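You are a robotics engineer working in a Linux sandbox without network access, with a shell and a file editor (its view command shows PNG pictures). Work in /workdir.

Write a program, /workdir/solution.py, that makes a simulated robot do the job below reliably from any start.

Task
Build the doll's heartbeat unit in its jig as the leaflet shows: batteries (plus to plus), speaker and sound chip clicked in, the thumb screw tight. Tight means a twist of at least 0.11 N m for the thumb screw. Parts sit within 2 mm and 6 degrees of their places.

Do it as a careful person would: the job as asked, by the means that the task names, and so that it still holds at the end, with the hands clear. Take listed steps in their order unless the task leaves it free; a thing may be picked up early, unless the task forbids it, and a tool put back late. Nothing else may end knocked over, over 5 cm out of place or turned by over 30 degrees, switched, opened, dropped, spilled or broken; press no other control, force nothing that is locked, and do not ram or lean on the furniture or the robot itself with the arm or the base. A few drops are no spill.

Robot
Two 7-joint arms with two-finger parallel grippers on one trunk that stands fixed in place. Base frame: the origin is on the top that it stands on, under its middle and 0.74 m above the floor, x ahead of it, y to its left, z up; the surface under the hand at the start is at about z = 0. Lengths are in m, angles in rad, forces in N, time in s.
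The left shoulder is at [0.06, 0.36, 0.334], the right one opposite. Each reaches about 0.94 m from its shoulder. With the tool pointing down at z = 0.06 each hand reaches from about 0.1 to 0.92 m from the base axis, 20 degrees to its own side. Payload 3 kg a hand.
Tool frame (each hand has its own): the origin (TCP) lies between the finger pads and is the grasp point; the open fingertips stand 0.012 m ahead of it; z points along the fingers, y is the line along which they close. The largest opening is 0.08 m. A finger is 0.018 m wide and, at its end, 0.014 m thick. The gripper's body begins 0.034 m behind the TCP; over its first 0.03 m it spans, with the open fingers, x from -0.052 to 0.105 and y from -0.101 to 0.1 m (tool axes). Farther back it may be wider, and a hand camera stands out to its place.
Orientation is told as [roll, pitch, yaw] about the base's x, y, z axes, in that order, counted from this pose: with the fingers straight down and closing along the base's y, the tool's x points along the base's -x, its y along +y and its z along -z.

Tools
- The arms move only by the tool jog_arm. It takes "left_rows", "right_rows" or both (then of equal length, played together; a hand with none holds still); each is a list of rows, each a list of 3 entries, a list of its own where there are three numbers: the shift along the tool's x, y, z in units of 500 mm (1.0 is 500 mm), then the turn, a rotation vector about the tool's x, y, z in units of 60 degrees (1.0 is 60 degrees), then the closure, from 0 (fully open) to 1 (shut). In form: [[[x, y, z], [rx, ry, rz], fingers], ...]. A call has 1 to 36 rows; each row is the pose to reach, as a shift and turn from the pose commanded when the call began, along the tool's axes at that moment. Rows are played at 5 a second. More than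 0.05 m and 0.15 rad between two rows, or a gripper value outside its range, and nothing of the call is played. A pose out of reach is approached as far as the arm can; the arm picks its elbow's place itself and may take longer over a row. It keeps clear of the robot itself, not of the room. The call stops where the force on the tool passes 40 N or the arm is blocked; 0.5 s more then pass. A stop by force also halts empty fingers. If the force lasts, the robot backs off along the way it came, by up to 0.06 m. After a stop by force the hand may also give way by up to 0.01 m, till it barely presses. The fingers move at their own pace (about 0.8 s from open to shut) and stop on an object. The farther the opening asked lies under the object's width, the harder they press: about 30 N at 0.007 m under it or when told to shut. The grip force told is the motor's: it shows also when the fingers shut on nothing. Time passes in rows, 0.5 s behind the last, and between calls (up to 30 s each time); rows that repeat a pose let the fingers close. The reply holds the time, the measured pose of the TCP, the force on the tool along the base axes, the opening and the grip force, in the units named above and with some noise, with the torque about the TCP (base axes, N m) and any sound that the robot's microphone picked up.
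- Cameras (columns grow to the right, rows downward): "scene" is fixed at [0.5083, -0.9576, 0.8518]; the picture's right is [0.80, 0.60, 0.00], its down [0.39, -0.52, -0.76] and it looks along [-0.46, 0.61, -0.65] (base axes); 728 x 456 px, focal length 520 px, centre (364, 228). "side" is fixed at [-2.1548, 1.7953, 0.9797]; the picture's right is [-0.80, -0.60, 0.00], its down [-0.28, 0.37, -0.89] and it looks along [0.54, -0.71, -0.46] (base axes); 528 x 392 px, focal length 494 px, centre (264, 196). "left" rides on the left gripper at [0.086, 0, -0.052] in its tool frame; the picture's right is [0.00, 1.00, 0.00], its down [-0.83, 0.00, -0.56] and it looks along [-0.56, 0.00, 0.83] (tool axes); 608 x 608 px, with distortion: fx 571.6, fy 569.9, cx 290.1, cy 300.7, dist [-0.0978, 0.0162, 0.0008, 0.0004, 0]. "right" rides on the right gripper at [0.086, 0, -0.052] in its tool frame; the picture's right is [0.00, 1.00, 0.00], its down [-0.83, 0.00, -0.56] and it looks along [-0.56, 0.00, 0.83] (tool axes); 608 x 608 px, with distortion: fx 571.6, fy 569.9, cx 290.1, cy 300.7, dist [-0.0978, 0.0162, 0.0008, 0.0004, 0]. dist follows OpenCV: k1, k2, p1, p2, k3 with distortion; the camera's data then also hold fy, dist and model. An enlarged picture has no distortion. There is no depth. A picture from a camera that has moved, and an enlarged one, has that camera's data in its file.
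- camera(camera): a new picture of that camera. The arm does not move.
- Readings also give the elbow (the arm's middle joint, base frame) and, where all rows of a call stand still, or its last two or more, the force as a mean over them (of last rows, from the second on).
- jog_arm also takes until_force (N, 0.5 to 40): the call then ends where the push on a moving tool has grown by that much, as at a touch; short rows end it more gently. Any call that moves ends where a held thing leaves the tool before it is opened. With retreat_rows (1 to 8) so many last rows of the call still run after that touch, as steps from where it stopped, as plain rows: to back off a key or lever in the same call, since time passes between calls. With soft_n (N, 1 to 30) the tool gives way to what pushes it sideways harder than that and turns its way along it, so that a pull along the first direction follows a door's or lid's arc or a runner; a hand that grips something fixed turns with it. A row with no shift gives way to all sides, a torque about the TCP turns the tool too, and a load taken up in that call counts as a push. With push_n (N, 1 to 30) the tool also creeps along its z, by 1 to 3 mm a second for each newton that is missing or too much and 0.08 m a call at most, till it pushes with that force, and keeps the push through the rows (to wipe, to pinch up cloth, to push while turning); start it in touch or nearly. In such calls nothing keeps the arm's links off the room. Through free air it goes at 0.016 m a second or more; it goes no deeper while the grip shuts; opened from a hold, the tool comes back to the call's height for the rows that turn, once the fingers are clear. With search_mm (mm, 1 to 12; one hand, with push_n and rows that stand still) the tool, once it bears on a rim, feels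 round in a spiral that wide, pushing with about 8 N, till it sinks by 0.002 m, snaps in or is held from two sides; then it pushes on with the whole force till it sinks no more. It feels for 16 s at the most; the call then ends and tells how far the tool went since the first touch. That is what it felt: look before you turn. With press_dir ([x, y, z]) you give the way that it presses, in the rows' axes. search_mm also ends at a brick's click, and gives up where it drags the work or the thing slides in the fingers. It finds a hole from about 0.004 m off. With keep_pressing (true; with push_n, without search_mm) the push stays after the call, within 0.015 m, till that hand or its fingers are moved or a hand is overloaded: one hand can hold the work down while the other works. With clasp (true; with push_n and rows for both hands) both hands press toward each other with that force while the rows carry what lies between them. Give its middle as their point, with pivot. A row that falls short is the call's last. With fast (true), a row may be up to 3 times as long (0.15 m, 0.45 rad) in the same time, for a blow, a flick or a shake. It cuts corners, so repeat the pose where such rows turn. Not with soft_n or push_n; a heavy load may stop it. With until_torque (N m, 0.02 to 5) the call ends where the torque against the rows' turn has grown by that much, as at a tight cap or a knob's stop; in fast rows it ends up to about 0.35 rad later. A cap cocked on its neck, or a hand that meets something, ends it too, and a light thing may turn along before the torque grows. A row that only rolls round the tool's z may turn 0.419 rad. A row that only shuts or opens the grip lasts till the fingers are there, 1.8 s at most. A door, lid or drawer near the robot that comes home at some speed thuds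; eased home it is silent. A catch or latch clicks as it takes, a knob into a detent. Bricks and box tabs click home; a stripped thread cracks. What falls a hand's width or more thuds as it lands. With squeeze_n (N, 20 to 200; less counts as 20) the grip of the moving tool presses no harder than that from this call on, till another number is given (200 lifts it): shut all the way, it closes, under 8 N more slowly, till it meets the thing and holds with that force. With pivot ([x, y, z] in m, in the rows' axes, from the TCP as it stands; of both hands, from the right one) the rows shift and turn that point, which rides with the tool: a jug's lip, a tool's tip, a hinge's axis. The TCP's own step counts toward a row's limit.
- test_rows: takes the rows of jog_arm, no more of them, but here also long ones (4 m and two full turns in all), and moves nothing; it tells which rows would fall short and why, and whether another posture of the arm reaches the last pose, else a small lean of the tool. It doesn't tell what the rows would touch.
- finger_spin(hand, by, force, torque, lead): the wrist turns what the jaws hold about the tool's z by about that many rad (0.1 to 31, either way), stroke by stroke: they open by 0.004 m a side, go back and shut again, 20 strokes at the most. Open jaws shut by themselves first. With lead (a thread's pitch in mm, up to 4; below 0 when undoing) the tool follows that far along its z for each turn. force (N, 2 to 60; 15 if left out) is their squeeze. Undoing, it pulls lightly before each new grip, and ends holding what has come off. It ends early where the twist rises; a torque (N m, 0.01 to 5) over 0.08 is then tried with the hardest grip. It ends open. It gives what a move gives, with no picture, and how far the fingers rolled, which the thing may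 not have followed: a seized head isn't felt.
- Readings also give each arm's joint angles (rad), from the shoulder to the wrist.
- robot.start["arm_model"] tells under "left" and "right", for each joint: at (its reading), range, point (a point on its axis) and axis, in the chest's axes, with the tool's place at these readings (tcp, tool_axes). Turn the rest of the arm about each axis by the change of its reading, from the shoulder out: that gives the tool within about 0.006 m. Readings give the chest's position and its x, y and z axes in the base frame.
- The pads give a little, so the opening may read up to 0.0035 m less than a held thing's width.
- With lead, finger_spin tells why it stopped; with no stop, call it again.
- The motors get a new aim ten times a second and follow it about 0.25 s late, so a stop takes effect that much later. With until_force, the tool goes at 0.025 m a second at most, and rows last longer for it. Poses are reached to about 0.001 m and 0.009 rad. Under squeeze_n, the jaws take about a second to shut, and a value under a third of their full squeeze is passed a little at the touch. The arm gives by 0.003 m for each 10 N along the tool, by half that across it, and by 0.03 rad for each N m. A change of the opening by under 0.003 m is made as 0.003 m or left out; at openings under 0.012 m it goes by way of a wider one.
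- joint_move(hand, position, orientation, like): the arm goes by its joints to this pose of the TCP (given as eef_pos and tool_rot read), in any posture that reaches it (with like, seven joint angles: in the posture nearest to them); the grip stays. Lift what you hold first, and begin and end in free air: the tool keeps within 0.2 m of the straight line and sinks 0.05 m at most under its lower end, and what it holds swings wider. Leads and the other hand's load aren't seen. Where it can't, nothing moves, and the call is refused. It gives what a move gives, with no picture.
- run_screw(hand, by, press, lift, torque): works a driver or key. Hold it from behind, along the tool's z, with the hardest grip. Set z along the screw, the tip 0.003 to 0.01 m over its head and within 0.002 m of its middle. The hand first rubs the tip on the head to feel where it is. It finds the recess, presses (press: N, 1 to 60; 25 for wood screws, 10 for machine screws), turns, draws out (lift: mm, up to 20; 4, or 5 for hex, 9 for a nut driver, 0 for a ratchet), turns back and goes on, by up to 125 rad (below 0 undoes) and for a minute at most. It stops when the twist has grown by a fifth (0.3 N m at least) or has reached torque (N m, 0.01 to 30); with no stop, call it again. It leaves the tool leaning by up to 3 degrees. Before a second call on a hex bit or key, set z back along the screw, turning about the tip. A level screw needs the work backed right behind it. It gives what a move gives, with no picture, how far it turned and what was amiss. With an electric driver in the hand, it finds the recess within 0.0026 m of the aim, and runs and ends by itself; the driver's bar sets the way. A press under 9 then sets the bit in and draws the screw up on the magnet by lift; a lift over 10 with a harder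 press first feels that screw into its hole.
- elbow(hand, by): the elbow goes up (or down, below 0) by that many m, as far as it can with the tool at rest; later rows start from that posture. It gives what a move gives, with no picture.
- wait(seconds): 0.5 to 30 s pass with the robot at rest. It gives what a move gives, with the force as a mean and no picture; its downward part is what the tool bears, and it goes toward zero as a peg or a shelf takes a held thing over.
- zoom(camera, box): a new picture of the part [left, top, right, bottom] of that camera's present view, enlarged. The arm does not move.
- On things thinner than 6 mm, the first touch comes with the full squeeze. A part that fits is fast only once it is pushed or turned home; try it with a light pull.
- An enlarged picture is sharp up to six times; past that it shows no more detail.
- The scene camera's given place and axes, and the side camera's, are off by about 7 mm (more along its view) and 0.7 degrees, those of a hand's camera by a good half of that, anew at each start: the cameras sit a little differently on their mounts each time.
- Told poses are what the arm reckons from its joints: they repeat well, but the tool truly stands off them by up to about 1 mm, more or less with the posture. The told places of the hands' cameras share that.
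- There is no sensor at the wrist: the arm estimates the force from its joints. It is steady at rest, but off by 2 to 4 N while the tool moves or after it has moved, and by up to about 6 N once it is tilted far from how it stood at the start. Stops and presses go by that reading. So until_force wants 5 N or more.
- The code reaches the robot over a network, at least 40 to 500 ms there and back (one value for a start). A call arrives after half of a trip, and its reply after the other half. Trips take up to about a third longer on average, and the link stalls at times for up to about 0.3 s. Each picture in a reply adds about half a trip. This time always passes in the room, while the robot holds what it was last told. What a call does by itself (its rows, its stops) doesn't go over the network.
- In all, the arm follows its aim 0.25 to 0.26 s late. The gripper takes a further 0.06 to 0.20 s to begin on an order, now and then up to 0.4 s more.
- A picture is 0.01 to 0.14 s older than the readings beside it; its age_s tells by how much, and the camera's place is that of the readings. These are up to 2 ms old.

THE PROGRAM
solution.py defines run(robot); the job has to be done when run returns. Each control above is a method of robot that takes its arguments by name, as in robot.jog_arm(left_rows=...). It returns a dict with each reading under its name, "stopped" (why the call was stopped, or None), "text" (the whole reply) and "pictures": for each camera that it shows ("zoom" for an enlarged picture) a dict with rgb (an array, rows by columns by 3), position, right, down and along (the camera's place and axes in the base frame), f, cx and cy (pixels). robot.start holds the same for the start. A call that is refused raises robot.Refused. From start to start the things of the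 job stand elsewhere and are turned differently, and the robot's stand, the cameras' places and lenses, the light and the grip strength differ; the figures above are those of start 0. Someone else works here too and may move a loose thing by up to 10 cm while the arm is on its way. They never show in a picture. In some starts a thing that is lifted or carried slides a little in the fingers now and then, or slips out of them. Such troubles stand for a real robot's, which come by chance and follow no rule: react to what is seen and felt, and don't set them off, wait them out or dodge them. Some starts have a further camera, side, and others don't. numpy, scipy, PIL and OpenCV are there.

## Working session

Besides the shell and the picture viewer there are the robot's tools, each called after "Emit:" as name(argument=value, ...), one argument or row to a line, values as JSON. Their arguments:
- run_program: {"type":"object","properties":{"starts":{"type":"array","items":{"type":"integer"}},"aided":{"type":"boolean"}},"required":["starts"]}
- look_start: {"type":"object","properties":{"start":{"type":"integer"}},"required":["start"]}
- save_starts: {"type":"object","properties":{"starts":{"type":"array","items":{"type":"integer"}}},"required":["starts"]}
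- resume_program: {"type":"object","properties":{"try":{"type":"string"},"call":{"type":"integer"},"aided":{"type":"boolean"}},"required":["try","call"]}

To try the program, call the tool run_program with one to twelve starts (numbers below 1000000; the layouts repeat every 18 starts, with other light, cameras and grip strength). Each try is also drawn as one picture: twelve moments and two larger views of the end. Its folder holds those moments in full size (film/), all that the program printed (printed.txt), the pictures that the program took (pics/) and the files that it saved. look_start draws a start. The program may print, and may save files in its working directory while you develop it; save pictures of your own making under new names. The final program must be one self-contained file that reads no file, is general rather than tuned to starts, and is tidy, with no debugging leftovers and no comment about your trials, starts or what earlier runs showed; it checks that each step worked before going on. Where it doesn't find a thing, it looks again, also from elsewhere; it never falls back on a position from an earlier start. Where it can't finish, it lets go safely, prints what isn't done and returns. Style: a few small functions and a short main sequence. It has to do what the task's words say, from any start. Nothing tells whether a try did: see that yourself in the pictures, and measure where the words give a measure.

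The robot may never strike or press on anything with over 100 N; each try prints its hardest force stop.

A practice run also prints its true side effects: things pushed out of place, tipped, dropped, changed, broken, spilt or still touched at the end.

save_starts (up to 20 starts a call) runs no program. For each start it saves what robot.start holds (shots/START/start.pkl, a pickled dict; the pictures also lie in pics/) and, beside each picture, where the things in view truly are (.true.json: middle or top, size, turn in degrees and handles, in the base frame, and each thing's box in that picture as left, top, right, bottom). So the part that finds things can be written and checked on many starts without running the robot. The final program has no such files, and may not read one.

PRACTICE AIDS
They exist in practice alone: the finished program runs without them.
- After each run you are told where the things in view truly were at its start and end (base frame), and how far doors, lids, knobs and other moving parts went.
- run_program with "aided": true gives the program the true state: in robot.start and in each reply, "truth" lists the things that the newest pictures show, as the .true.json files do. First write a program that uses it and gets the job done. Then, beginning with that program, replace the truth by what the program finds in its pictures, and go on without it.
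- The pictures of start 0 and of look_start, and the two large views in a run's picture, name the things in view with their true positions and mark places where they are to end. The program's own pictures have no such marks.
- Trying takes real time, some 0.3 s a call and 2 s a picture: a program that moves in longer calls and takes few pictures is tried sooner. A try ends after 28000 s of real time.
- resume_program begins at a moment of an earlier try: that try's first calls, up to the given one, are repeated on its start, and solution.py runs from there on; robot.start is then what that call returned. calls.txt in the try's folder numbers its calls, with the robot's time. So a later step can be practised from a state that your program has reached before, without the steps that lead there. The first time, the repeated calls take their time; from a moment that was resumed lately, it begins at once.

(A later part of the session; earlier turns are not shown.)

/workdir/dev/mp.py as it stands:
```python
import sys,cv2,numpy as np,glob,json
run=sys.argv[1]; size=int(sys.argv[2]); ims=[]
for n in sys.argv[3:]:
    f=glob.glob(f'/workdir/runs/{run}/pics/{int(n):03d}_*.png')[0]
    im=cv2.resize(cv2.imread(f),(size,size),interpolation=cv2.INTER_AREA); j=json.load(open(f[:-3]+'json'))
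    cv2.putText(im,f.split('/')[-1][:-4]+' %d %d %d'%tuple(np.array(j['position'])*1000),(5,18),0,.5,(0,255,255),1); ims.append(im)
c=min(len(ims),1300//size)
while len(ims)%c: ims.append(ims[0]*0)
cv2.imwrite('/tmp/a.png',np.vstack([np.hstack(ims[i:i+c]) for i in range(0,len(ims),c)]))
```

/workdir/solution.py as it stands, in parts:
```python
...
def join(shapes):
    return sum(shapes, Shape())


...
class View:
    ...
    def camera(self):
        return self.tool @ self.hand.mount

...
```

Emit:
run_program(
  starts=[212,213,214,215,216,217,218,219,220,221,222,225],
  aided=false,
)

```text
start 212: the program ran to its end; ended at 654 s after 245 calls; force stops 0; side effects: none; picture: runs/047_start212/film.png
truly, at the start (base frame, m): heartbeat case middle [0.338, 0.171, 0.014], turned -84.0 degrees; circuit board middle [0.34, -0.22, 0.018], turned -90.0 degrees; heartbeat lid middle [0.146, 0.136, 0.014], turned -109.0 degrees; battery middle [0.318, -0.305, 0.013], turned -90.0 degrees; battery middle [0.362, -0.305, 0.013], turned -90.0 degrees; speaker middle [0.19, -0.145, 0.007], turned -52.0 degrees; sound chip middle [0.2, -0.004, 0.019], turned -90.0 degrees; thumb screw middle [0.2, -0.037, 0.015], turned -90.0 degrees; leaflet middle [0.546, 0.04, 0.133], turned -81.0 degrees; hollow doll leg middle [0.309, 0.312, 0.016], turned -90.0 degrees; hollow doll head middle [0.31, 0.395, 0.031], turned -90.0 degrees
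truly, at the end (base frame, m): heartbeat case middle [0.29, -0.06, 0.022], turned -90.0 degrees; circuit board middle [0.289, -0.094, 0.022], turned -90.0 degrees; heartbeat lid middle [0.289, -0.059, 0.026], turned -90.0 degrees; battery middle [0.277, -0.026, 0.019], turned -90.0 degrees; battery middle [0.302, -0.026, 0.019], turned -90.0 degrees; speaker middle [0.291, -0.084, 0.028], turned -51.0 degrees; sound chip middle [0.291, -0.109, 0.028], turned -90.0 degrees; thumb screw middle [0.29, -0.06, 0.042], turned -124.0 degrees; leaflet middle [0.546, 0.04, 0.133], turned -81.0 degrees; hollow doll leg middle [0.309, 0.983, 0.016], turned -90.0 degrees

start 213: the program ran to its end; ended at 595 s after 234 calls; force stops 0; side effects: none; picture: runs/047_start213/film.png
truly, at the start (base frame, m): heartbeat case middle [0.409, 0.127, 0.014], turned -112.0 degrees; circuit board middle [0.34, -0.22, 0.018], turned -90.0 degrees; heartbeat lid middle [0.241, 0.164, 0.014], turned -103.0 degrees; battery middle [0.318, -0.305, 0.013], turned -90.0 degrees; battery middle [0.362, -0.305, 0.013], turned -90.0 degrees; speaker middle [0.207, -0.113, 0.007], turned -60.0 degrees; sound chip middle [0.2, -0.004, 0.019], turned -90.0 degrees; thumb screw middle [0.2, -0.037, 0.015], turned -90.0 degrees; leaflet middle [0.582, -0.102, 0.133], turned -89.0 degrees; hollow doll leg middle [0.309, 0.312, 0.016], turned -90.0 degrees; hollow doll head middle [0.31, 0.395, 0.031], turned -90.0 degrees
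truly, at the end (base frame, m): heartbeat case middle [0.29, -0.06, 0.022], turned -90.0 degrees; circuit board middle [0.29, -0.095, 0.022], turned -90.0 degrees; heartbeat lid middle [0.29, -0.06, 0.026], turned -90.0 degrees; battery middle [0.302, -0.027, 0.019], turned -90.0 degrees; battery middle [0.277, -0.027, 0.019], turned -90.0 degrees; speaker middle [0.292, -0.085, 0.028], turned -59.0 degrees; sound chip middle [0.292, -0.11, 0.028], turned -90.0 degrees; thumb screw middle [0.29, -0.06, 0.042], turned -107.0 degrees; leaflet middle [0.582, -0.102, 0.133], turned -89.0 degrees; hollow doll arm middle [0.31, 0.915, 0.016], turned -90.0 degrees

start 214: the program ran to its end; ended at 583 s after 231 calls; force stops 0; side effects: none; picture: runs/047_start214/film.png
truly, at the start (base frame, m): heartbeat case middle [0.345, 0.144, 0.014], turned -82.0 degrees; circuit board middle [0.332, -0.22, 0.018], turned -93.0 degrees; heartbeat lid middle [0.184, 0.112, 0.014], turned -95.0 degrees; battery middle [0.318, -0.305, 0.013], turned -90.0 degrees; speaker middle [0.192, -0.089, 0.007], turned -82.0 degrees; leaflet middle [0.543, -0.176, 0.133], turned -92.0 degrees; hollow doll leg middle [0.309, 0.312, 0.016], turned -90.0 degrees; hollow doll head middle [0.31, 0.395, 0.031], turned -90.0 degrees
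truly, at the end (base frame, m): heartbeat case middle [0.29, -0.06, 0.022], turned -90.0 degrees; circuit board middle [0.29, -0.094, 0.022], turned -90.0 degrees; heartbeat lid middle [0.29, -0.06, 0.026], turned -90.0 degrees; battery middle [0.302, -0.027, 0.019], turned -89.0 degrees; battery middle [0.277, -0.027, 0.019], turned -90.0 degrees; speaker middle [0.292, -0.084, 0.028], turned -82.0 degrees; sound chip middle [0.293, -0.109, 0.028], turned -89.0 degrees; thumb screw middle [0.29, -0.06, 0.042], turned -140.0 degrees; leaflet middle [0.543, -0.176, 0.133], turned -92.0 degrees

start 215: the program ran to its end; ended at 646 s after 246 calls; force stops 0; side effects: none; picture: runs/047_start215/film.png
truly, at the start (base frame, m): heartbeat case middle [0.381, 0.159, 0.014], turned -65.0 degrees; circuit board middle [0.331, -0.221, 0.018], turned -90.0 degrees; heartbeat lid middle [0.188, 0.153, 0.014], turned -100.0 degrees; battery middle [0.318, -0.305, 0.013], turned -90.0 degrees; battery middle [0.362, -0.305, 0.013], turned -90.0 degrees; speaker middle [0.169, -0.153, 0.007], turned -52.0 degrees; sound chip middle [0.2, -0.004, 0.019], turned -90.0 degrees; thumb screw middle [0.2, -0.037, 0.015], turned -90.0 degrees; leaflet middle [0.556, -0.15, 0.133], turned -91.0 degrees; hollow doll leg middle [0.309, 0.312, 0.016], turned -90.0 degrees; hollow doll head middle [0.31, 0.395, 0.031], turned -90.0 degrees
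truly, at the end (base frame, m): heartbeat case middle [0.29, -0.06, 0.022], turned -90.0 degrees; circuit board middle [0.291, -0.094, 0.022], turned -90.0 degrees; heartbeat lid middle [0.29, -0.06, 0.026], turned -90.0 degrees; battery middle [0.302, -0.027, 0.019], turned -90.0 degrees; battery middle [0.277, -0.027, 0.019], turned -90.0 degrees; speaker middle [0.293, -0.085, 0.028], turned -50.0 degrees; sound chip middle [0.293, -0.11, 0.028], turned -89.0 degrees; thumb screw middle [0.29, -0.06, 0.042], turned -109.0 degrees; leaflet middle [0.556, -0.15, 0.133], turned -91.0 degrees; hollow doll arm middle [0.31, 0.915, 0.016], turned -90.0 degrees; hollow doll leg middle [0.31, 0.983, 0.016], turned -90.0 degrees

start 216: the program ran to its end; ended at 618 s after 227 calls; force stops 0; side effects: none; picture: runs/047_start216/film.png
truly, at the start (base frame, m): heartbeat case middle [0.322, 0.142, 0.014], turned -84.0 degrees; circuit board middle [0.33, -0.217, 0.018], turned -89.0 degrees; heartbeat lid middle [0.123, 0.014, 0.014], turned -109.0 degrees; battery middle [0.318, -0.305, 0.013], turned -90.0 degrees; battery middle [0.362, -0.305, 0.013], turned -90.0 degrees; speaker middle [0.187, -0.175, 0.007], turned -63.0 degrees; sound chip middle [0.2, -0.004, 0.019], turned -90.0 degrees; thumb screw middle [0.2, -0.037, 0.015], turned -90.0 degrees; leaflet middle [0.559, -0.155, 0.133], turned -91.0 degrees; hollow doll leg middle [0.309, 0.312, 0.016], turned -90.0 degrees; hollow doll head middle [0.31, 0.395, 0.031], turned -90.0 degrees
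truly, at the end (base frame, m): heartbeat case middle [0.29, -0.06, 0.022], turned -90.0 degrees; circuit board middle [0.291, -0.095, 0.022], turned -89.0 degrees; heartbeat lid middle [0.29, -0.06, 0.026], turned -90.0 degrees; thumb screw middle [0.29, -0.06, 0.042], turned -124.0 degrees; leaflet middle [0.559, -0.155, 0.133], turned -91.0 degrees

start 217: the program ran to its end; ended at 734 s after 248 calls; force stops 0; side effects: none; picture: runs/047_start217/film.png
truly, at the start (base frame, m): heartbeat case middle [0.325, 0.145, 0.014], turned -72.0 degrees; circuit board middle [0.349, -0.218, 0.018], turned -84.0 degrees; heartbeat lid middle [0.198, 0.12, 0.014], turned -115.0 degrees; battery middle [0.318, -0.305, 0.013], turned -90.0 degrees; battery middle [0.362, -0.305, 0.013], turned -90.0 degrees; speaker middle [0.148, -0.127, 0.007], turned -108.0 degrees; sound chip middle [0.2, -0.004, 0.019], turned -90.0 degrees; thumb screw middle [0.2, -0.037, 0.015], turned -90.0 degrees; leaflet middle [0.558, -0.046, 0.133], turned -95.0 degrees; hollow doll leg middle [0.309, 0.312, 0.016], turned -90.0 degrees
truly, at the end (base frame, m): heartbeat case middle [0.29, -0.06, 0.022], turned -90.0 degrees; circuit board middle [0.291, -0.095, 0.022], turned -89.0 degrees; heartbeat lid middle [0.29, -0.06, 0.026], turned -90.0 degrees; battery middle [0.277, -0.027, 0.019], turned -90.0 degrees; battery middle [0.302, -0.027, 0.019], turned -90.0 degrees; speaker middle [0.292, -0.085, 0.028], turned -107.0 degrees; sound chip middle [0.293, -0.11, 0.028], turned -89.0 degrees; thumb screw middle [0.29, -0.06, 0.042], turned -118.0 degrees; leaflet middle [0.558, -0.046, 0.133], turned -95.0 degrees

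start 218: the program ran to its end; ended at 1077 s after 383 calls; force stops 0; side effects: none; picture: runs/047_start218/film.png
truly, at the start (base frame, m): heartbeat case middle [0.331, 0.182, 0.014], turned -68.0 degrees; circuit board middle [0.34, -0.22, 0.018], turned -90.0 degrees; heartbeat lid middle [0.108, 0.061, 0.014], turned -97.0 degrees; battery middle [0.318, -0.305, 0.013], turned -90.0 degrees; battery middle [0.362, -0.305, 0.013], turned -90.0 degrees; speaker middle [0.148, -0.112, 0.007], turned -87.0 degrees; sound chip middle [0.2, -0.004, 0.019], turned -90.0 degrees; thumb screw middle [0.2, -0.037, 0.015], turned -90.0 degrees; leaflet middle [0.559, -0.009, 0.133], turned -87.0 degrees; hollow doll leg middle [0.309, 0.312, 0.016], turned -90.0 degrees
truly, at the end (base frame, m): heartbeat case middle [0.29, -0.06, 0.022], turned -90.0 degrees; circuit board middle [0.291, -0.094, 0.022], turned -89.0 degrees; heartbeat lid middle [0.29, -0.06, 0.026], turned -90.0 degrees; battery middle [0.302, -0.027, 0.019], turned -90.0 degrees; battery middle [0.277, -0.027, 0.019], turned -89.0 degrees; speaker middle [0.292, -0.085, 0.028], turned -86.0 degrees; sound chip middle [0.293, -0.11, 0.028], turned -89.0 degrees; thumb screw middle [0.29, -0.06, 0.042], turned -124.0 degrees; leaflet middle [0.559, -0.009, 0.133], turned -87.0 degrees; hollow doll arm middle [0.31, 0.915, 0.016], turned -90.0 degrees; hollow doll leg middle [0.31, 0.983, 0.016], turned -90.0 degrees

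start 219: the program ran to its end; ended at 607 s after 233 calls; force stops 0; side effects: none; picture: runs/047_start219/film.png
truly, at the start (base frame, m): heartbeat case middle [0.354, 0.141, 0.014], turned -103.0 degrees; circuit board middle [0.326, -0.217, 0.018], turned -88.0 degrees; heartbeat lid middle [0.236, 0.155, 0.014], turned -77.0 degrees; battery middle [0.318, -0.305, 0.013], turned -90.0 degrees; battery middle [0.362, -0.305, 0.013], turned -90.0 degrees; speaker middle [0.222, -0.195, 0.007], turned -107.0 degrees; sound chip middle [0.2, -0.004, 0.019], turned -90.0 degrees; thumb screw middle [0.2, -0.037, 0.015], turned -90.0 degrees; leaflet middle [0.554, 0.0, 0.133], turned -86.0 degrees; hollow doll leg middle [0.309, 0.312, 0.016], turned -90.0 degrees; hollow doll head middle [0.31, 0.395, 0.031], turned -90.0 degrees
truly, at the end (base frame, m): heartbeat case middle [0.29, -0.06, 0.022], turned -90.0 degrees; circuit board middle [0.29, -0.094, 0.022], turned -90.0 degrees; heartbeat lid middle [0.29, -0.06, 0.026], turned -90.0 degrees; battery middle [0.302, -0.027, 0.019], turned -90.0 degrees; battery middle [0.277, -0.027, 0.019], turned -90.0 degrees; speaker middle [0.292, -0.085, 0.028], turned -106.0 degrees; sound chip middle [0.293, -0.11, 0.028], turned -89.0 degrees; thumb screw middle [0.29, -0.06, 0.042], turned -106.0 degrees; leaflet middle [0.554, 0.0, 0.133], turned -86.0 degrees; hollow doll arm middle [0.31, 0.915, 0.016], turned -90.0 degrees; hollow doll leg middle [0.309, 0.983, 0.016], turned -90.0 degrees

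start 220: the program ran to its end; ended at 725 s after 267 calls; force stops 0; side effects: none; picture: runs/047_start220/film.png
truly, at the start (base frame, m): heartbeat case middle [0.361, 0.168, 0.014], turned -86.0 degrees; circuit board middle [0.353, -0.222, 0.018], turned -94.0 degrees; heartbeat lid middle [0.183, 0.101, 0.014], turned -84.0 degrees; battery middle [0.318, -0.305, 0.013], turned -90.0 degrees; battery middle [0.362, -0.305, 0.013], turned -90.0 degrees; speaker middle [0.183, -0.112, 0.007], turned -111.0 degrees; leaflet middle [0.555, 0.013, 0.133], turned -97.0 degrees; hollow doll leg middle [0.309, 0.312, 0.016], turned -90.0 degrees; hollow doll head middle [0.31, 0.395, 0.031], turned -90.0 degrees
truly, at the end (base frame, m): heartbeat case middle [0.29, -0.06, 0.022], turned -90.0 degrees; circuit board middle [0.29, -0.094, 0.022], turned -90.0 degrees; heartbeat lid middle [0.29, -0.06, 0.026], turned -90.0 degrees; battery middle [0.277, -0.027, 0.019], turned -90.0 degrees; battery middle [0.302, -0.026, 0.019], turned -89.0 degrees; speaker middle [0.292, -0.085, 0.028], turned -111.0 degrees; sound chip middle [0.292, -0.11, 0.028], turned -89.0 degrees; thumb screw middle [0.29, -0.06, 0.042], turned -96.0 degrees; leaflet middle [0.555, 0.013, 0.133], turned -97.0 degrees; hollow doll arm middle [0.31, 0.915, 0.016], turned -90.0 degrees; hollow doll leg middle [0.309, 0.983, 0.016], turned -90.0 degrees

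start 221: the program ran to its end; ended at 616 s after 235 calls; force stops 0; side effects: none; picture: runs/047_start221/film.png
truly, at the start (base frame, m): heartbeat case middle [0.368, 0.128, 0.014], turned -96.0 degrees; circuit board middle [0.34, -0.22, 0.018], turned -90.0 degrees; heartbeat lid middle [0.217, 0.145, 0.014], turned -92.0 degrees; battery middle [0.318, -0.305, 0.013], turned -90.0 degrees; battery middle [0.362, -0.305, 0.013], turned -90.0 degrees; speaker middle [0.178, -0.097, 0.007], turned -99.0 degrees; sound chip middle [0.2, -0.004, 0.019], turned -90.0 degrees; thumb screw middle [0.2, -0.037, 0.015], turned -90.0 degrees; leaflet middle [0.554, -0.021, 0.133], turned -85.0 degrees; hollow doll leg middle [0.309, 0.312, 0.016], turned -90.0 degrees
truly, at the end (base frame, m): heartbeat case middle [0.29, -0.06, 0.022], turned -90.0 degrees; circuit board middle [0.29, -0.094, 0.022], turned -90.0 degrees; heartbeat lid middle [0.289, -0.06, 0.026], turned -90.0 degrees; battery middle [0.302, -0.026, 0.019], turned -90.0 degrees; battery middle [0.277, -0.027, 0.019], turned -90.0 degrees; speaker middle [0.292, -0.084, 0.028], turned -98.0 degrees; sound chip middle [0.292, -0.109, 0.028], turned -90.0 degrees; thumb screw middle [0.29, -0.06, 0.042], turned 114.0 degrees; leaflet middle [0.554, -0.021, 0.133], turned -85.0 degrees

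start 222: the program ran to its end; ended at 584 s after 232 calls; force stops 0; side effects: none; picture: runs/047_start222/film.png
truly, at the start (base frame, m): heartbeat case middle [0.324, 0.131, 0.014], turned -93.0 degrees; circuit board middle [0.34, -0.22, 0.018], turned -90.0 degrees; heartbeat lid middle [0.177, 0.139, 0.014], turned -81.0 degrees; battery middle [0.318, -0.305, 0.013], turned -90.0 degrees; battery middle [0.362, -0.305, 0.013], turned -90.0 degrees; speaker middle [0.225, -0.19, 0.007], turned -67.0 degrees; sound chip middle [0.2, -0.004, 0.019], turned -90.0 degrees; thumb screw middle [0.2, -0.037, 0.015], turned -90.0 degrees; hollow doll leg middle [0.309, 0.312, 0.016], turned -90.0 degrees; leaflet middle [0.558, -0.067, 0.133], turned -85.0 degrees; hollow doll head middle [0.31, 0.395, 0.031], turned -90.0 degrees
truly, at the end (base frame, m): heartbeat case middle [0.29, -0.06, 0.022], turned -90.0 degrees; circuit board middle [0.29, -0.094, 0.022], turned -89.0 degrees; heartbeat lid middle [0.29, -0.06, 0.026], turned -90.0 degrees; battery middle [0.302, -0.026, 0.019], turned -90.0 degrees; battery middle [0.277, -0.027, 0.019], turned -90.0 degrees; speaker middle [0.292, -0.084, 0.028], turned -65.0 degrees; sound chip middle [0.293, -0.109, 0.028], turned -89.0 degrees; thumb screw middle [0.29, -0.06, 0.042], turned -107.0 degrees; leaflet middle [0.558, -0.067, 0.133], turned -85.0 degrees; hollow doll arm middle [0.31, 0.915, 0.016], turned -90.0 degrees; hollow doll leg middle [0.309, 0.983, 0.016], turned -90.0 degrees

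start 225: the program ran to its end; ended at 721 s after 262 calls; force stops 0; side effects: none; picture: runs/047_start225/film.png
truly, at the start (base frame, m): heartbeat case middle [0.477, -0.01, 0.014], turned -65.0 degrees; circuit board middle [0.395, -0.372, 0.018], turned -89.0 degrees; heartbeat lid middle [0.143, -0.114, 0.014], turned -128.0 degrees; battery middle [0.368, -0.455, 0.013], turned -90.0 degrees; battery middle [0.412, -0.455, 0.013], turned -90.0 degrees; leaflet middle [0.569, -0.333, 0.133], turned -89.0 degrees
truly, at the end (base frame, m): heartbeat case middle [0.34, -0.21, 0.022], turned -90.0 degrees; circuit board middle [0.34, -0.244, 0.022], turned -89.0 degrees; heartbeat lid middle [0.34, -0.21, 0.026], turned -90.0 degrees; thumb screw middle [0.34, -0.21, 0.042], turned -78.0 degrees; leaflet middle [0.569, -0.333, 0.133], turned -89.0 degrees
```

```bash
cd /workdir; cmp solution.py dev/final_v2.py
for r in 218 220 225 221 217 212; do echo == $r; awk '{printf "%s", substr($4,1,1)=="j"?(substr($4,3,1)=="g"?".":"J"):substr($4,1,1)}' runs/047_start$r/calls.txt | fold -w 200; echo; done
for d in runs/047_*; do echo -n "$d spins: "; awk '$4=="finger_spin"{printf "%.0f ", $2-t} {t=$2}' $d/calls.txt; echo; done
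for r in 218 220 225 221 216; do echo "-- $r"; ls runs/047_start$r/pics | grep png | tr '\n' ' ' | sed 's/.png//g; s/_right/r/g; s/_left/l/g' | cut -c100-; echo; done
```

```text
== 218
..JJ.J.JceJceJcJcJc.Jc.c.c.c.c.JJJJc.c.c.c.c.c.c.c..c....c..................c.c....JJJJ.JceJceJcJcJc.J.c..c....c.....c.c.JJJJ.c.c.c..c....c.........c.c.c..c....c..........c.c.c..c....c.....c.c.c.c.c..
c....c...........c.c.c..c....c..........eJJJJ.c.c.c..c........J.JceJceJcJcJc.J.c.c.c..c....c.....c.c.c.c.c..c....c..fff...c.c....J.JceJceJceJcJc.J.JceJcJcJcJc.J.c.c.c.c..c...ff...c.c.
== 220
..JJ.J.JceJceJcJcJc.Jc.c.c.c.c.JJJJc.c.c.c.c.c.c.c..c....c.....c.c.c.c.c..c....c.........c.c.c..c....c.........c.c.c..c....c.....c.c.c.c.c..c....c...........c.c.c..c....c..........eJJJJ.c.c.c..c......
..eJ.JceJceJcJcJc.J.c.c.c..c....c.....c.c.c.c.c..c....c..fff...c.c.
== 225
..JJ.eJ.JceJceJcJcJc.Jc.c.c.c.c.JJJJc.c.c.c.c.c.c.c..c....c.....c.c.JJJJ.c.c.c..c....c.........c.c.c..c....c................eJ.JceJceJcJcJc.J.c.c.c..c....c.....c.c.JJJJ.c.c.c..c....c..........c.c.c..c
....c..........c.c.c..c....c.....c.c.c.c.c..c....c..fff...c.c.
== 221
..JJ.J.JceJceJcJcJc.Jc.c.c.c.c.JJJJc.c.c.c.c.c.c.c..c....c.....c.c.c.c.c..c....c..........c.c.c..c....c..........c.c.c..c....c.....c.c.c.c.c..c....c..........c.c.c..c....c...........eJJJJ.c.c.c..c....
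c.....c.c.c.c.c..c....c..fff...c.c.
== 217
..JJ.eJ.JceJceJcJcJc.Jc.c.c.c.c.JJJJc.c.c.c.c.c.c.c..c....c..................c.c.c.c.c..c....c..........c.c.c..c....c..........c.c.c..c....c.....c.c.c.c.c..c....c..........c.c.c..c....c..........eJJJJ
.c.c.c..c....c.....c.c.c.c.c..c....c..fff...c.c.
== 212
..JJ.J.JceJceJcJcJc.Jc.c.c.c.c.JJJJc.c.c.c.c.c.c.c..c....c..................c.c.c.c.c..c....c.........c.c.c..c....c.........c.c.c..c....c.....c.c.c.c.c..c....c..........c.c.c..c....c..........eJJJJ.c.
c.c..c....c.....c.c.c.c.c..c....c..fff...c.c.
runs/047_start212 spins: 50 54 12 
runs/047_start213 spins: 51 54 12 
runs/047_start214 spins: 50 53 12 
runs/047_start215 spins: 51 54 12 
runs/047_start216 spins: 50 46 12 
runs/047_start217 spins: 51 54 12 
runs/047_start218 spins: 51 55 12 12 13 
runs/047_start219 spins: 50 54 12 
runs/047_start220 spins: 51 54 12 
runs/047_start221 spins: 50 62 22 
runs/047_start222 spins: 50 55 12 
runs/047_start225 spins: 50 55 17 
-- 218
058l 061l 063l 066l 070l 076l 099l 102l 115r 118r 122r 124r 126r 131r 135r 140r 147r 149r 158l 160l 162l 166l 171l 183l 185l 187l 190l 196l 208l 210l 213l 216l 222l 228l 230l 233l 235l 237l 240l 246l 259l 261l 263l 266l 272l 290r 292r 294r 298r 310r 313r 317r 319r 321r 325r 327r 330r 333r 338r 344r 347r 349r 351r 353r 356r 362r 373r 375r 383r 386r 389r 393r 395r 400r 404r 406r 408r 410r 415r 417r 419r 421r 424r 434r 436r 

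-- 220
058l 061l 063l 066l 070l 076l 083l 086l 088l 091l 093l 097l 103l 115l 118l 120l 124l 129l 141l 143l 146l 149l 155l 161l 164l 166l 168l 170l 174l 179l 193l 195l 197l 200l 206l 225r 227r 229r 232r 246r 250r 253r 255r 257r 262r 264r 266r 269r 275r 281r 283r 285r 288r 290r 293r 298r 309r 311r 

-- 225
059l 062l 064l 067l 071l 077l 084l 087l 096r 098r 100r 104r 110r 121r 124r 126r 129r 135r 159r 162r 166r 168r 170r 175r 177r 179r 182r 188r 195r 197r 205l 207l 209l 212l 218l 230l 232l 234l 238l 243l 255l 257l 259l 263l 268l 274l 277l 279l 281l 283l 286l 292l 303l 305l 

-- 221
056l 059l 061l 064l 068l 074l 082l 084l 087l 089l 092l 095l 102l 115l 117l 119l 123l 129l 141l 143l 146l 149l 155l 161l 164l 166l 168l 170l 174l 179l 192l 194l 196l 199l 205l 225r 227r 229r 233r 238r 245r 247r 249r 251r 253r 257r 262r 274r 276r 

-- 216
058l 061l 063l 066l 070l 076l 083l 086l 088l 091l 093l 097l 103l 115l 118l 120l 124l 129l 141l 143l 146l 149l 155l 161l 164l 166l 168l 170l 174l 179l 192l 194l 196l 199l 205l 217l 219l 221l 225l 230l 238l 240l 242l 244l 247l 250l 255l 266l 268l 
```

View /workdir/runs/047_start221/film.png

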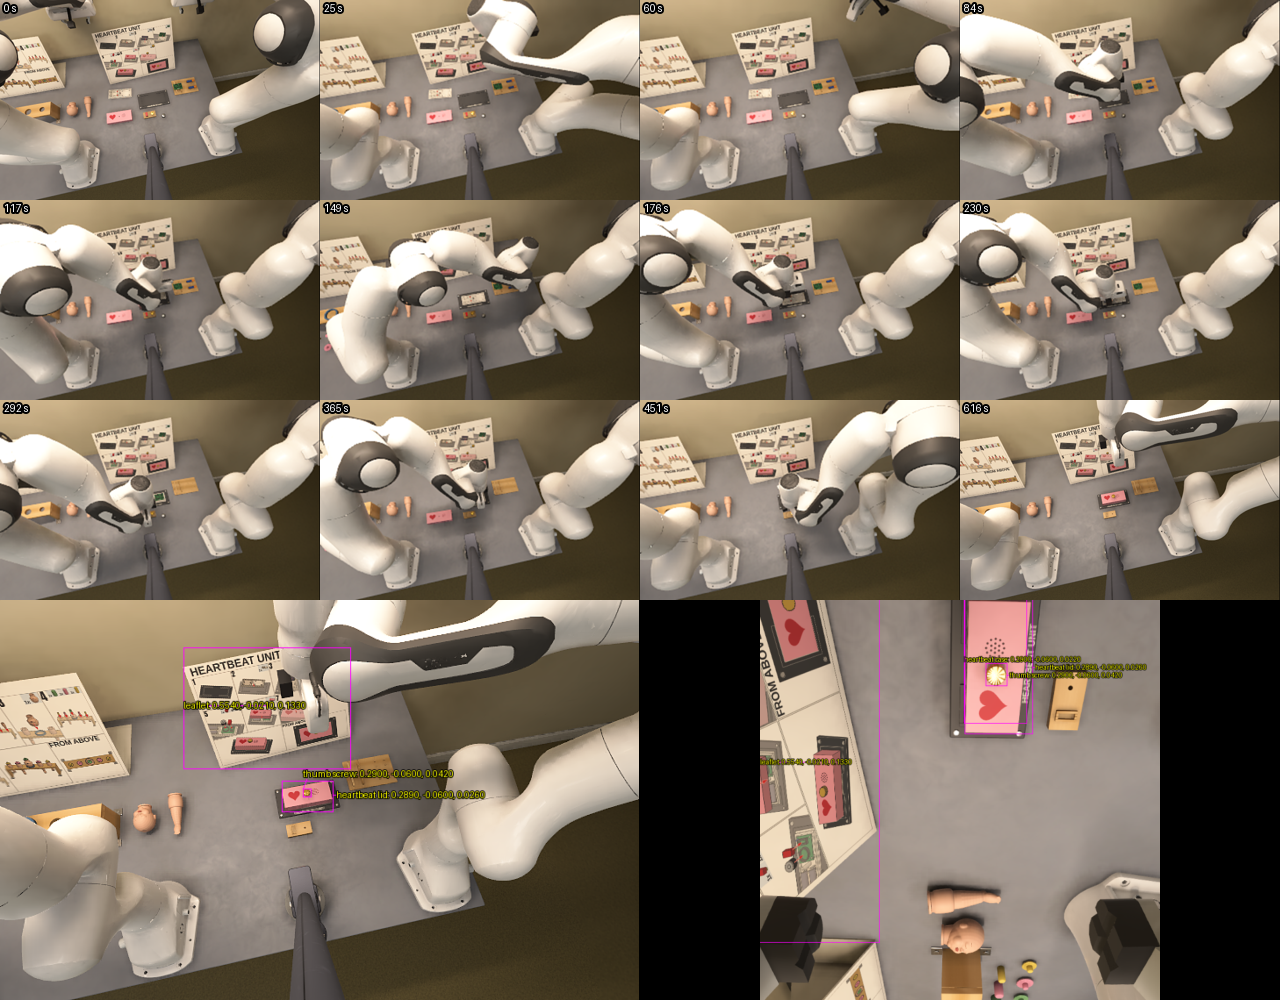

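```bash
cd /workdir && grep -n -B2 -A1 finger_spin runs/047_start221/calls.txt; cat > src/spintest.py <<'E'


def run(robot):
    out = open('out.txt', 'w')
    def show(tag, r):
        lines = [l for l in r['text'].split('\n') if not l.startswith(('left', 'chest', 'right_joint', 'right_elbow'))]
        print(tag, '|', r.get('stopped'), '|', ' ; '.join(lines)[:900], file=out, flush=True)
        for t in r.get('truth') or []:
            if 'screw' in t['name']: print('   ', t, file=out)
    show('start', robot.start)
    for by, torque in (15, 0.15), (15, 0.15), (3, 0.18), (1, 0.11), (1, 0.15), (1, 0.18):
        show((by, torque), robot.finger_spin(hand='right', by=by, lead=0.7, torque=torque))
        for t in robot.camera(camera='right').get('truth') or []:
            if 'screw' in t['name']: print('    yaw', t['yaw'], t['centre'], file=out, flush=True)
E
src/build spintest.py
```

```text
224-224 462.7 s jog_arm
225-225 465.0 s jog_arm
226:226 514.7 s finger_spin
227:227 576.8 s finger_spin
228:228 599.0 s finger_spin
229-229 600.0 s jog_arm
1135 ../solution.py
```

Emit:
resume_program(
  try="047_start221",
  call=225,
  aided=true,
)

```text
start 221: the program ran to its end; ended at 614 s after 12 calls; force stops 0; side effects: none; picture: runs/048_start221/film.png
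truly, at the start (base frame, m): heartbeat case middle [0.368, 0.128, 0.014], turned -96.0 degrees; circuit board middle [0.34, -0.22, 0.018], turned -90.0 degrees; heartbeat lid middle [0.217, 0.145, 0.014], turned -92.0 degrees; battery middle [0.318, -0.305, 0.013], turned -90.0 degrees; battery middle [0.362, -0.305, 0.013], turned -90.0 degrees; speaker middle [0.178, -0.097, 0.007], turned -99.0 degrees; sound chip middle [0.2, -0.004, 0.019], turned -90.0 degrees; thumb screw middle [0.2, -0.037, 0.015], turned -90.0 degrees; leaflet middle [0.554, -0.021, 0.133], turned -85.0 degrees; hollow doll leg middle [0.309, 0.312, 0.016], turned -90.0 degrees
truly, at the end (base frame, m): heartbeat case middle [0.29, -0.06, 0.022], turned -90.0 degrees; circuit board middle [0.29, -0.094, 0.022], turned -89.0 degrees; heartbeat lid middle [0.29, -0.059, 0.026], turned -90.0 degrees; battery middle [0.302, -0.026, 0.019], turned -90.0 degrees; battery middle [0.277, -0.026, 0.019], turned -90.0 degrees; speaker middle [0.292, -0.084, 0.028], turned -97.0 degrees; thumb screw middle [0.29, -0.06, 0.042], turned -129.0 degrees; leaflet middle [0.554, -0.021, 0.133], turned -85.0 degrees; hollow doll leg middle [0.309, 0.312, 0.016], turned -90.0 degrees
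```

```bash
cd /workdir && cut -c1-760 runs/048_start221/out.txt; cat runs/048_start221/calls.txt | tail -14 | tr '\n' ';'; python dev/mp.py 047_start221 430 247 249 253 257 262 274 276
```

```text
start | stopped in row 9 (right hand): the force on the tool changed by as much as was asked; the commanded pose now lies on the row's line, as far along as the tool got | time: 465.0 ; right_eef_pos: [0.2903, -0.0598, 0.0569] ; right_tool_rot: [0.002, 0.0, 1.566] ; right_contact_force: [-0.8, 0.8, 1.5] ; right_moment: [-0.07, 0.22, -0.01] ; right_grip_width: 0.0186 ; right_grip_force: 28.4 ; right joints allow a turn about the tool's z of: [3.491, -3.84] ; head pan, tilt: [-0.222, 1.155] ; stopped in row 9 (right hand): the force on the tool changed by as much as was asked; the commanded pose now lies on the row's line, as far along as the tool got
    {'name': 'thumb screw', 'centre': [0.291, -0.06, 0.045], 'size': [0.02, 0.02, 0.018], 'yaw': -105.0, 'tilt': 0, 'foot_top_z': [0.036, 0.054]}
(15, 0.15) | None | time: 514.5 ; right_eef_pos: [0.29, -0.0602, 0.055] ; right_tool_rot: [0.002, -0.01, -0.868] ; right_contact_force: [0.2, 0.4, 0.3] ; right_mean force: [0.04, 0.49, 0.41] ; right_moment: [-0.1, 0.24, -0.09] ; right_grip_width: 0.0296 ; right_grip_force: 0.0 ; head pan, tilt: [-0.222, 1.155] ; fingers rolled: 14.992 ; strokes: 6
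    {'name': 'thumb screw', 'centre': [0.29, -0.06, 0.043], 'size': [0.02, 0.02, 0.018], 'yaw': 116.0, 'tilt': 0, 'foot_top_z': [0.034, 0.053]}
    yaw 116.0 [0.29, -0.06, 0.043]
(15, 0.15) | the twist at the wrist rose to the torque asked for | time: 568.0 ; right_eef_pos: [0.2902, -0.0607, 0.0546] ; right_tool_rot: [-0.011, -0.007, 1.422] ; right_contact_force: [-0.8, 1.5, 0.3] ; right_mean force: [-0.72, 1.47, 0.32] ; right_moment: [-0.19, 0.03, -0.02] ; right_grip_width: 0.0296 ; right_grip_force: 0.0 ; head pan, tilt: [-0.222, 1.155] ; fingers rolled: 10.193 ; strokes: 6 ; stopped: the twist at the wrist rose to the torque asked for
    {'name': 'thumb screw', 'centre': [0.29, -0.06, 0.042], 'size': [0.02, 0.02, 0.018], 'yaw': -113.0, 'tilt': 0, 'foot_top_z': [0.033, 0.051]}
    yaw -113.0 [0.29, -0.06, 0.042]
(3, 0.18) | the twist at the wrist rose to the torque asked for | time: 579.5 ; right_eef_pos: [0.2901, -0.0606, 0.0545] ; right_tool_rot: [-0.009, -0.009, 1.229] ; right_contact_force: [1.1, 0.4, 0.0] ; right_mean force: [1.05, 0.39, -0.01] ; right_moment: [-0.05, 0.16, -0.02] ; right_grip_width: 0.0296 ; right_grip_force: 0.1 ; head pan, tilt: [-0.222, 1.155] ; fingers rolled: 0.035 ; strokes: 2 ; stopped: the twist at the wrist rose to the torque asked for
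    {'name': 'thumb screw', 'centre': [0.29, -0.06, 0.042], 'size': [0.02, 0.02, 0.018], 'yaw': -123.0, 'tilt': 0, 'foot_top_z': [0.033, 0.051]}
    yaw -123.0 [0.29, -0.06, 0.042]
(1, 0.11) | the twist at the wrist rose to the torque asked for | time: 590.8 ; right_eef_pos: [0.2902, -0.0605, 0.0545] ; right_tool_rot: [-0.009, -0.008, 1.177] ; right_contact_force: [-0.4, -0.2, 0.2] ; right_mean force: [-0.37, -0.17, 0.32] ; right_moment: [0.07, 0.15, 0.03] ; right_grip_width: 0.0296 ; right_grip_force: 0.1 ; head pan, tilt: [-0.222, 1.155] ; fingers rolled: 0.035 ; strokes: 2 ; stopped: the twist at the wrist rose to the torque asked for
    {'name': 'thumb screw', 'centre': [0.29, -0.06, 0.042], 'size': [0.02, 0.02, 0.018], 'yaw': -126.0, 'tilt': 0, 'foot_top_z': [0.033, 0.051]}
    yaw -126.0 [0.29, -0.06, 0.042]
(1, 0.15) | the twist at the wrist rose to the torque asked for | time: 602.2 ; right_eef_pos: [0.2903, -0.0604, 0.0543] ; right_tool_rot: [-0.009, -0.01, 1.09] ; right_contact_force: [2.1, 1.1, 1.1] ; right_mean force: [2.12, 1.14, 1.1] ; right_moment: [-0.13, 0.38, -0.02] ; right_grip_width: 0.0296 ; right_grip_force: 0.1 ; head pan, tilt: [-0.222, 1.155] ; fingers rolled: 0.035 ; strokes: 2 ; stopped: the twist at the wrist rose to the torque asked for
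    {'name': 'thumb screw', 'centre': [0.29, -0.06, 0.042], 'size': [0.02, 0.02, 0.018], 'yaw': -128.0, 'tilt': 0, 'foot_top_z': [0.033, 0.051]}
    yaw -128.0 [0.29, -0.06, 0.042]
(1, 0.18) | the twist at the wrist rose to the torque asked for | time: 613.6 ; right_eef_pos: [0.2902, -0.0602, 0.0542] ; right_tool_rot: [-0.004, -0.01, 0.983] ; right_contact_force: [0.2, 0.7, 0.0] ; right_mean force: [0.3, 0.76, -0.04] ; right_moment: [-0.15, 0.21, 0.04] ; right_grip_width: 0.03 ; right_grip_force: 0.1 ; head pan, tilt: [-0.222, 1.155] ; fingers rolled: 0.035 ; strokes: 2 ; stopped: the twist at the wrist rose to the torque asked for
    {'name': 'thumb screw', 'centre': [0.29, -0.06, 0.042], 'size': [0.02, 0.02, 0.018], 'yaw': -129.0, 'tilt': 0, 'foot_top_z': [0.033, 0.051]}
    yaw -129.0 [0.29, -0.06, 0.042]
224 462.7 s jog_arm;225 465.0 s jog_arm;226 514.5 s finger_spin;227 514.7 s camera;228 568.0 s finger_spin;229 568.1 s camera;230 579.5 s finger_spin;231 579.6 s camera;232 590.8 s finger_spin;233 590.9 s camera;234 602.2 s finger_spin;235 602.3 s camera;236 613.6 s finger_spin;237 613.7 s camera;
```

View /tmp/a.png

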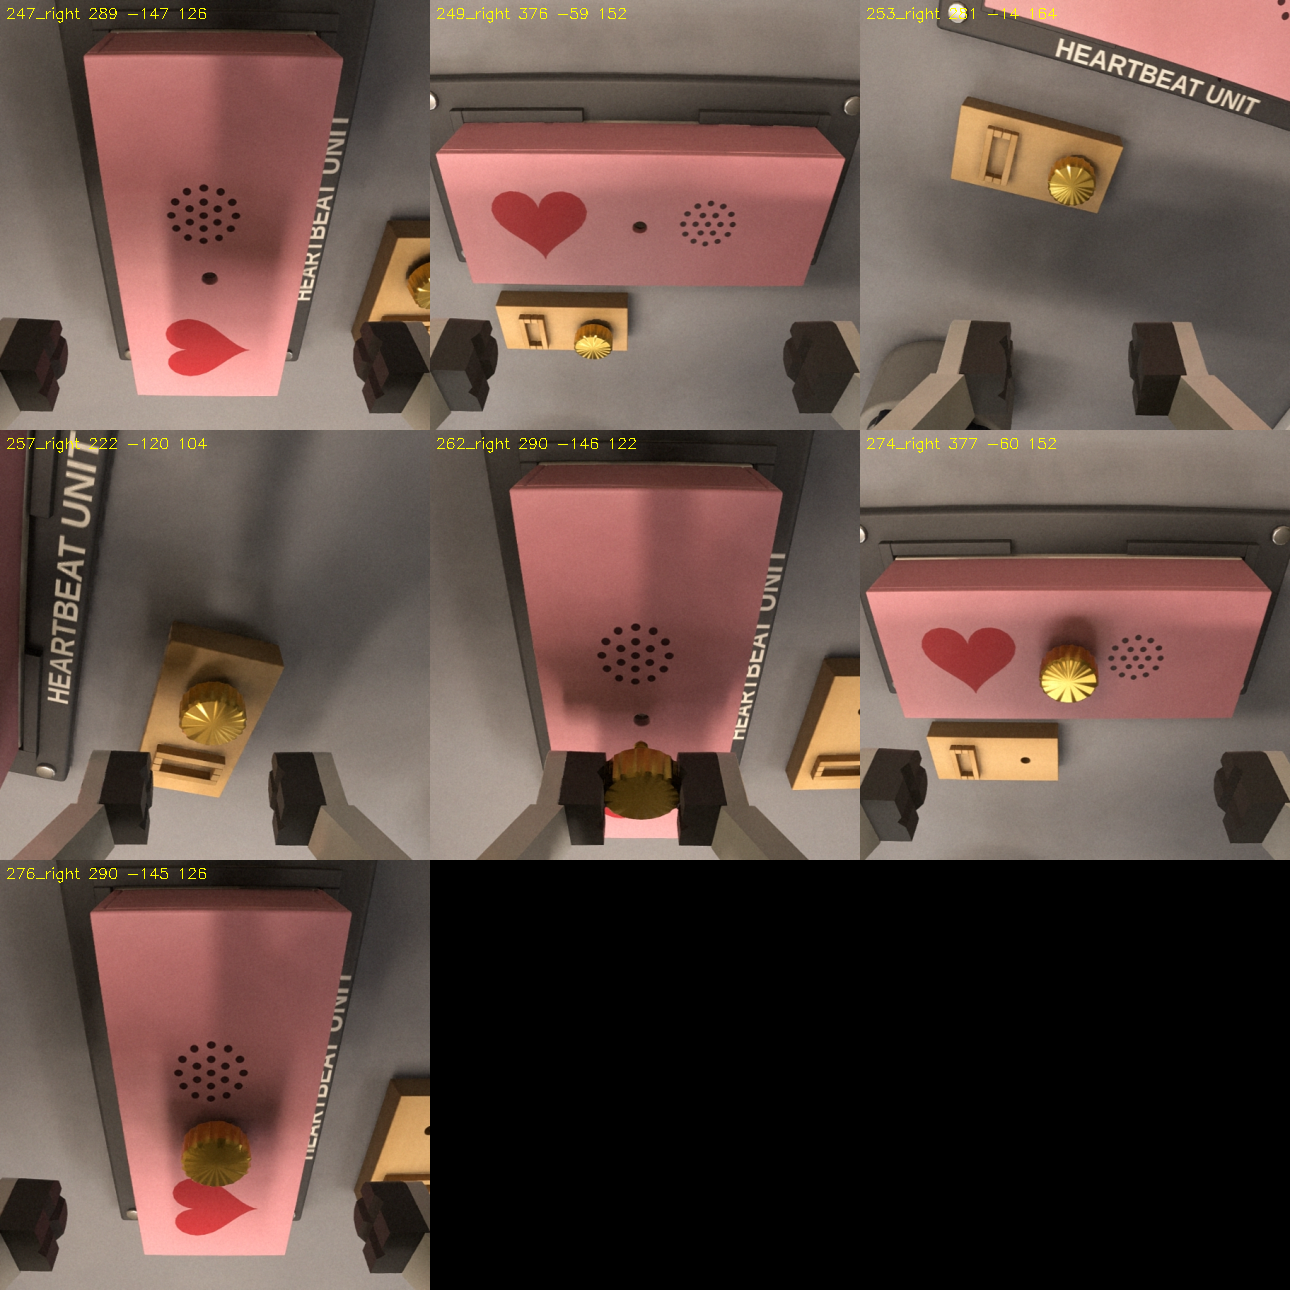

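```bash
cd /workdir && sed -i 's/for by, torque in .*/for by, torque in (1, 0.11), (1, 0.15):/' src/spintest.py && src/build spintest.py
```

```text
1135 ../solution.py
```

Emit:
resume_program(
  try="047_start221",
  call=228,
  aided=true,
)

```text
start 221: the program ran to its end; ended at 629 s after 4 calls; force stops 0; side effects: hb lid is still touched; picture: runs/049_start221/film.png
truly, at the start (base frame, m): heartbeat case middle [0.368, 0.128, 0.014], turned -96.0 degrees; circuit board middle [0.34, -0.22, 0.018], turned -90.0 degrees; heartbeat lid middle [0.217, 0.145, 0.014], turned -92.0 degrees; battery middle [0.318, -0.305, 0.013], turned -90.0 degrees; battery middle [0.362, -0.305, 0.013], turned -90.0 degrees; speaker middle [0.178, -0.097, 0.007], turned -99.0 degrees; sound chip middle [0.2, -0.004, 0.019], turned -90.0 degrees; thumb screw middle [0.2, -0.037, 0.015], turned -90.0 degrees; leaflet middle [0.554, -0.021, 0.133], turned -85.0 degrees; hollow doll leg middle [0.309, 0.312, 0.016], turned -90.0 degrees
truly, at the end (base frame, m): heartbeat case middle [0.29, -0.06, 0.022], turned -90.0 degrees; heartbeat lid middle [0.29, -0.06, 0.025], turned -90.0 degrees; thumb screw middle [0.29, -0.06, 0.042], turned 114.0 degrees; leaflet middle [0.554, -0.021, 0.133], turned -85.0 degrees; hollow doll leg middle [0.309, 0.312, 0.016], turned -90.0 degrees; hollow doll arm middle [0.31, 0.915, 0.016], turned -90.0 degrees; hollow doll leg middle [0.309, 0.983, 0.016], turned -90.0 degrees
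```

```bash
cd /workdir && cut -c1-760 runs/049_start221/out.txt; cat runs/049_start221/calls.txt | tail -8 | tr '\n' ';'
```

```text
start | None | time: 599.0 ; right_eef_pos: [0.2899, -0.0597, 0.0524] ; right_tool_rot: [-0.002, -0.005, -1.284] ; right_contact_force: [0.3, 1.4, -0.3] ; right_mean force: [0.11, 1.65, 0.01] ; right_moment: [-0.23, 0.19, 0.01] ; right_grip_width: 0.0312 ; right_grip_force: 0.1 ; head pan, tilt: [-0.222, 1.155] ; fingers rolled: 3.002 ; strokes: 3
    {'name': 'thumb screw', 'centre': [0.29, -0.06, 0.042], 'size': [0.02, 0.02, 0.018], 'yaw': 114.0, 'tilt': 0, 'foot_top_z': [0.033, 0.051]}
(1, 0.11) | the twist at the wrist rose to the torque asked for | time: 616.5 ; right_eef_pos: [0.2902, -0.0599, 0.0522] ; right_tool_rot: [-0.002, -0.002, -0.56] ; right_contact_force: [0.1, -0.4, 0.3] ; right_mean force: [0.16, -0.39, 0.31] ; right_moment: [0.03, 0.28, 0.06] ; right_grip_width: 0.03 ; right_grip_force: 0.1 ; head pan, tilt: [-0.222, 1.155] ; fingers rolled: 0.035 ; strokes: 2 ; stopped: the twist at the wrist rose to the torque asked for
    {'name': 'thumb screw', 'centre': [0.29, -0.06, 0.042], 'size': [0.02, 0.02, 0.018], 'yaw': 114.0, 'tilt': 0, 'foot_top_z': [0.033, 0.051]}
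    yaw 114.0 [0.29, -0.06, 0.042]
(1, 0.15) | the twist at the wrist rose to the torque asked for | time: 629.3 ; right_eef_pos: [0.2901, -0.06, 0.052] ; right_tool_rot: [-0.002, 0.002, -0.876] ; right_contact_force: [1.6, 0.3, 1.3] ; right_mean force: [1.51, 0.37, 1.35] ; right_moment: [-0.11, 0.31, -0.01] ; right_grip_width: 0.0308 ; right_grip_force: 0.0 ; head pan, tilt: [-0.222, 1.155] ; fingers rolled: 0.227 ; strokes: 2 ; stopped: the twist at the wrist rose to the torque asked for
    {'name': 'thumb screw', 'centre': [0.291, -0.06, 0.042], 'size': [0.02, 0.02, 0.018], 'yaw': 114.0, 'tilt': 0, 'foot_top_z': [0.033, 0.051]}
    yaw 114.0 [0.29, -0.06, 0.042]
225 465.0 s jog_arm;226 514.7 s finger_spin;227 576.8 s finger_spin;228 599.0 s finger_spin;229 616.5 s finger_spin;230 616.5 s camera;231 629.3 s finger_spin;232 629.4 s camera;
```

```bash
cd /workdir; cat > src/spintest.py <<'E'


def run(robot):
    out = open('out.txt', 'w')
    def show(tag, r):
        print(tag, '|', r.get('stopped'), '| z', r['right_eef_pos'][2], 'yaw %.0f' % np.degrees(r['right_tool_rot'][2]), 'F', r['right_contact_force'], 'M', r['right_moment'], 'w', r['right_grip_width'], r['right_grip_force'],
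              [l for l in r['text'].split('\n') if l.startswith(('fingers', 'strokes', 'heard'))], [(t['yaw'], t['foot_top_z']) for t in r.get('truth') or [] if 'screw' in t['name']], file=out, flush=True)
    def row(z=0, turn=0, g=.6): return [[0, 0, z / 500], [0, 0, turn / 60], g]
    show('start', robot.start)
    show('up', robot.jog_arm(right_rows=[row(-3.5)] * 3))
    show('spin .11', robot.finger_spin(hand='right', by=1, lead=0.7, torque=0.11))
    show('shut', robot.jog_arm(right_rows=[row(g=1)] * 8))
    for k in range(6): show('tighter', robot.jog_arm(right_rows=[row(turn=2, g=1)] * 4))
    for k in range(16): show('looser', robot.jog_arm(right_rows=[row(turn=-4, g=1)] * 4))
E
src/build spintest.py
```

```text
1135 ../solution.py
```

Emit:
resume_program(
  try="047_start221",
  call=228,
  aided=true,
)

```text
start 221: the program ran to its end; ended at 650 s after 25 calls; force stops 0; side effects: hb screw is still touched; picture: runs/050_start221/film.png
truly, at the start (base frame, m): heartbeat case middle [0.368, 0.128, 0.014], turned -96.0 degrees; circuit board middle [0.34, -0.22, 0.018], turned -90.0 degrees; heartbeat lid middle [0.217, 0.145, 0.014], turned -92.0 degrees; battery middle [0.318, -0.305, 0.013], turned -90.0 degrees; battery middle [0.362, -0.305, 0.013], turned -90.0 degrees; speaker middle [0.178, -0.097, 0.007], turned -99.0 degrees; sound chip middle [0.2, -0.004, 0.019], turned -90.0 degrees; thumb screw middle [0.2, -0.037, 0.015], turned -90.0 degrees; leaflet middle [0.554, -0.021, 0.133], turned -85.0 degrees; hollow doll leg middle [0.309, 0.312, 0.016], turned -90.0 degrees
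truly, at the end (base frame, m): heartbeat case middle [0.29, -0.06, 0.022], turned -90.0 degrees; heartbeat lid middle [0.29, -0.06, 0.026], turned -89.0 degrees; thumb screw middle [0.29, -0.06, 0.042], turned 125.0 degrees; leaflet middle [0.554, -0.021, 0.133], turned -85.0 degrees; hollow doll leg middle [0.309, 0.312, 0.016], turned -90.0 degrees; hollow doll arm middle [0.31, 0.915, 0.016], turned -90.0 degrees; hollow doll leg middle [0.309, 0.983, 0.016], turned -90.0 degrees
```

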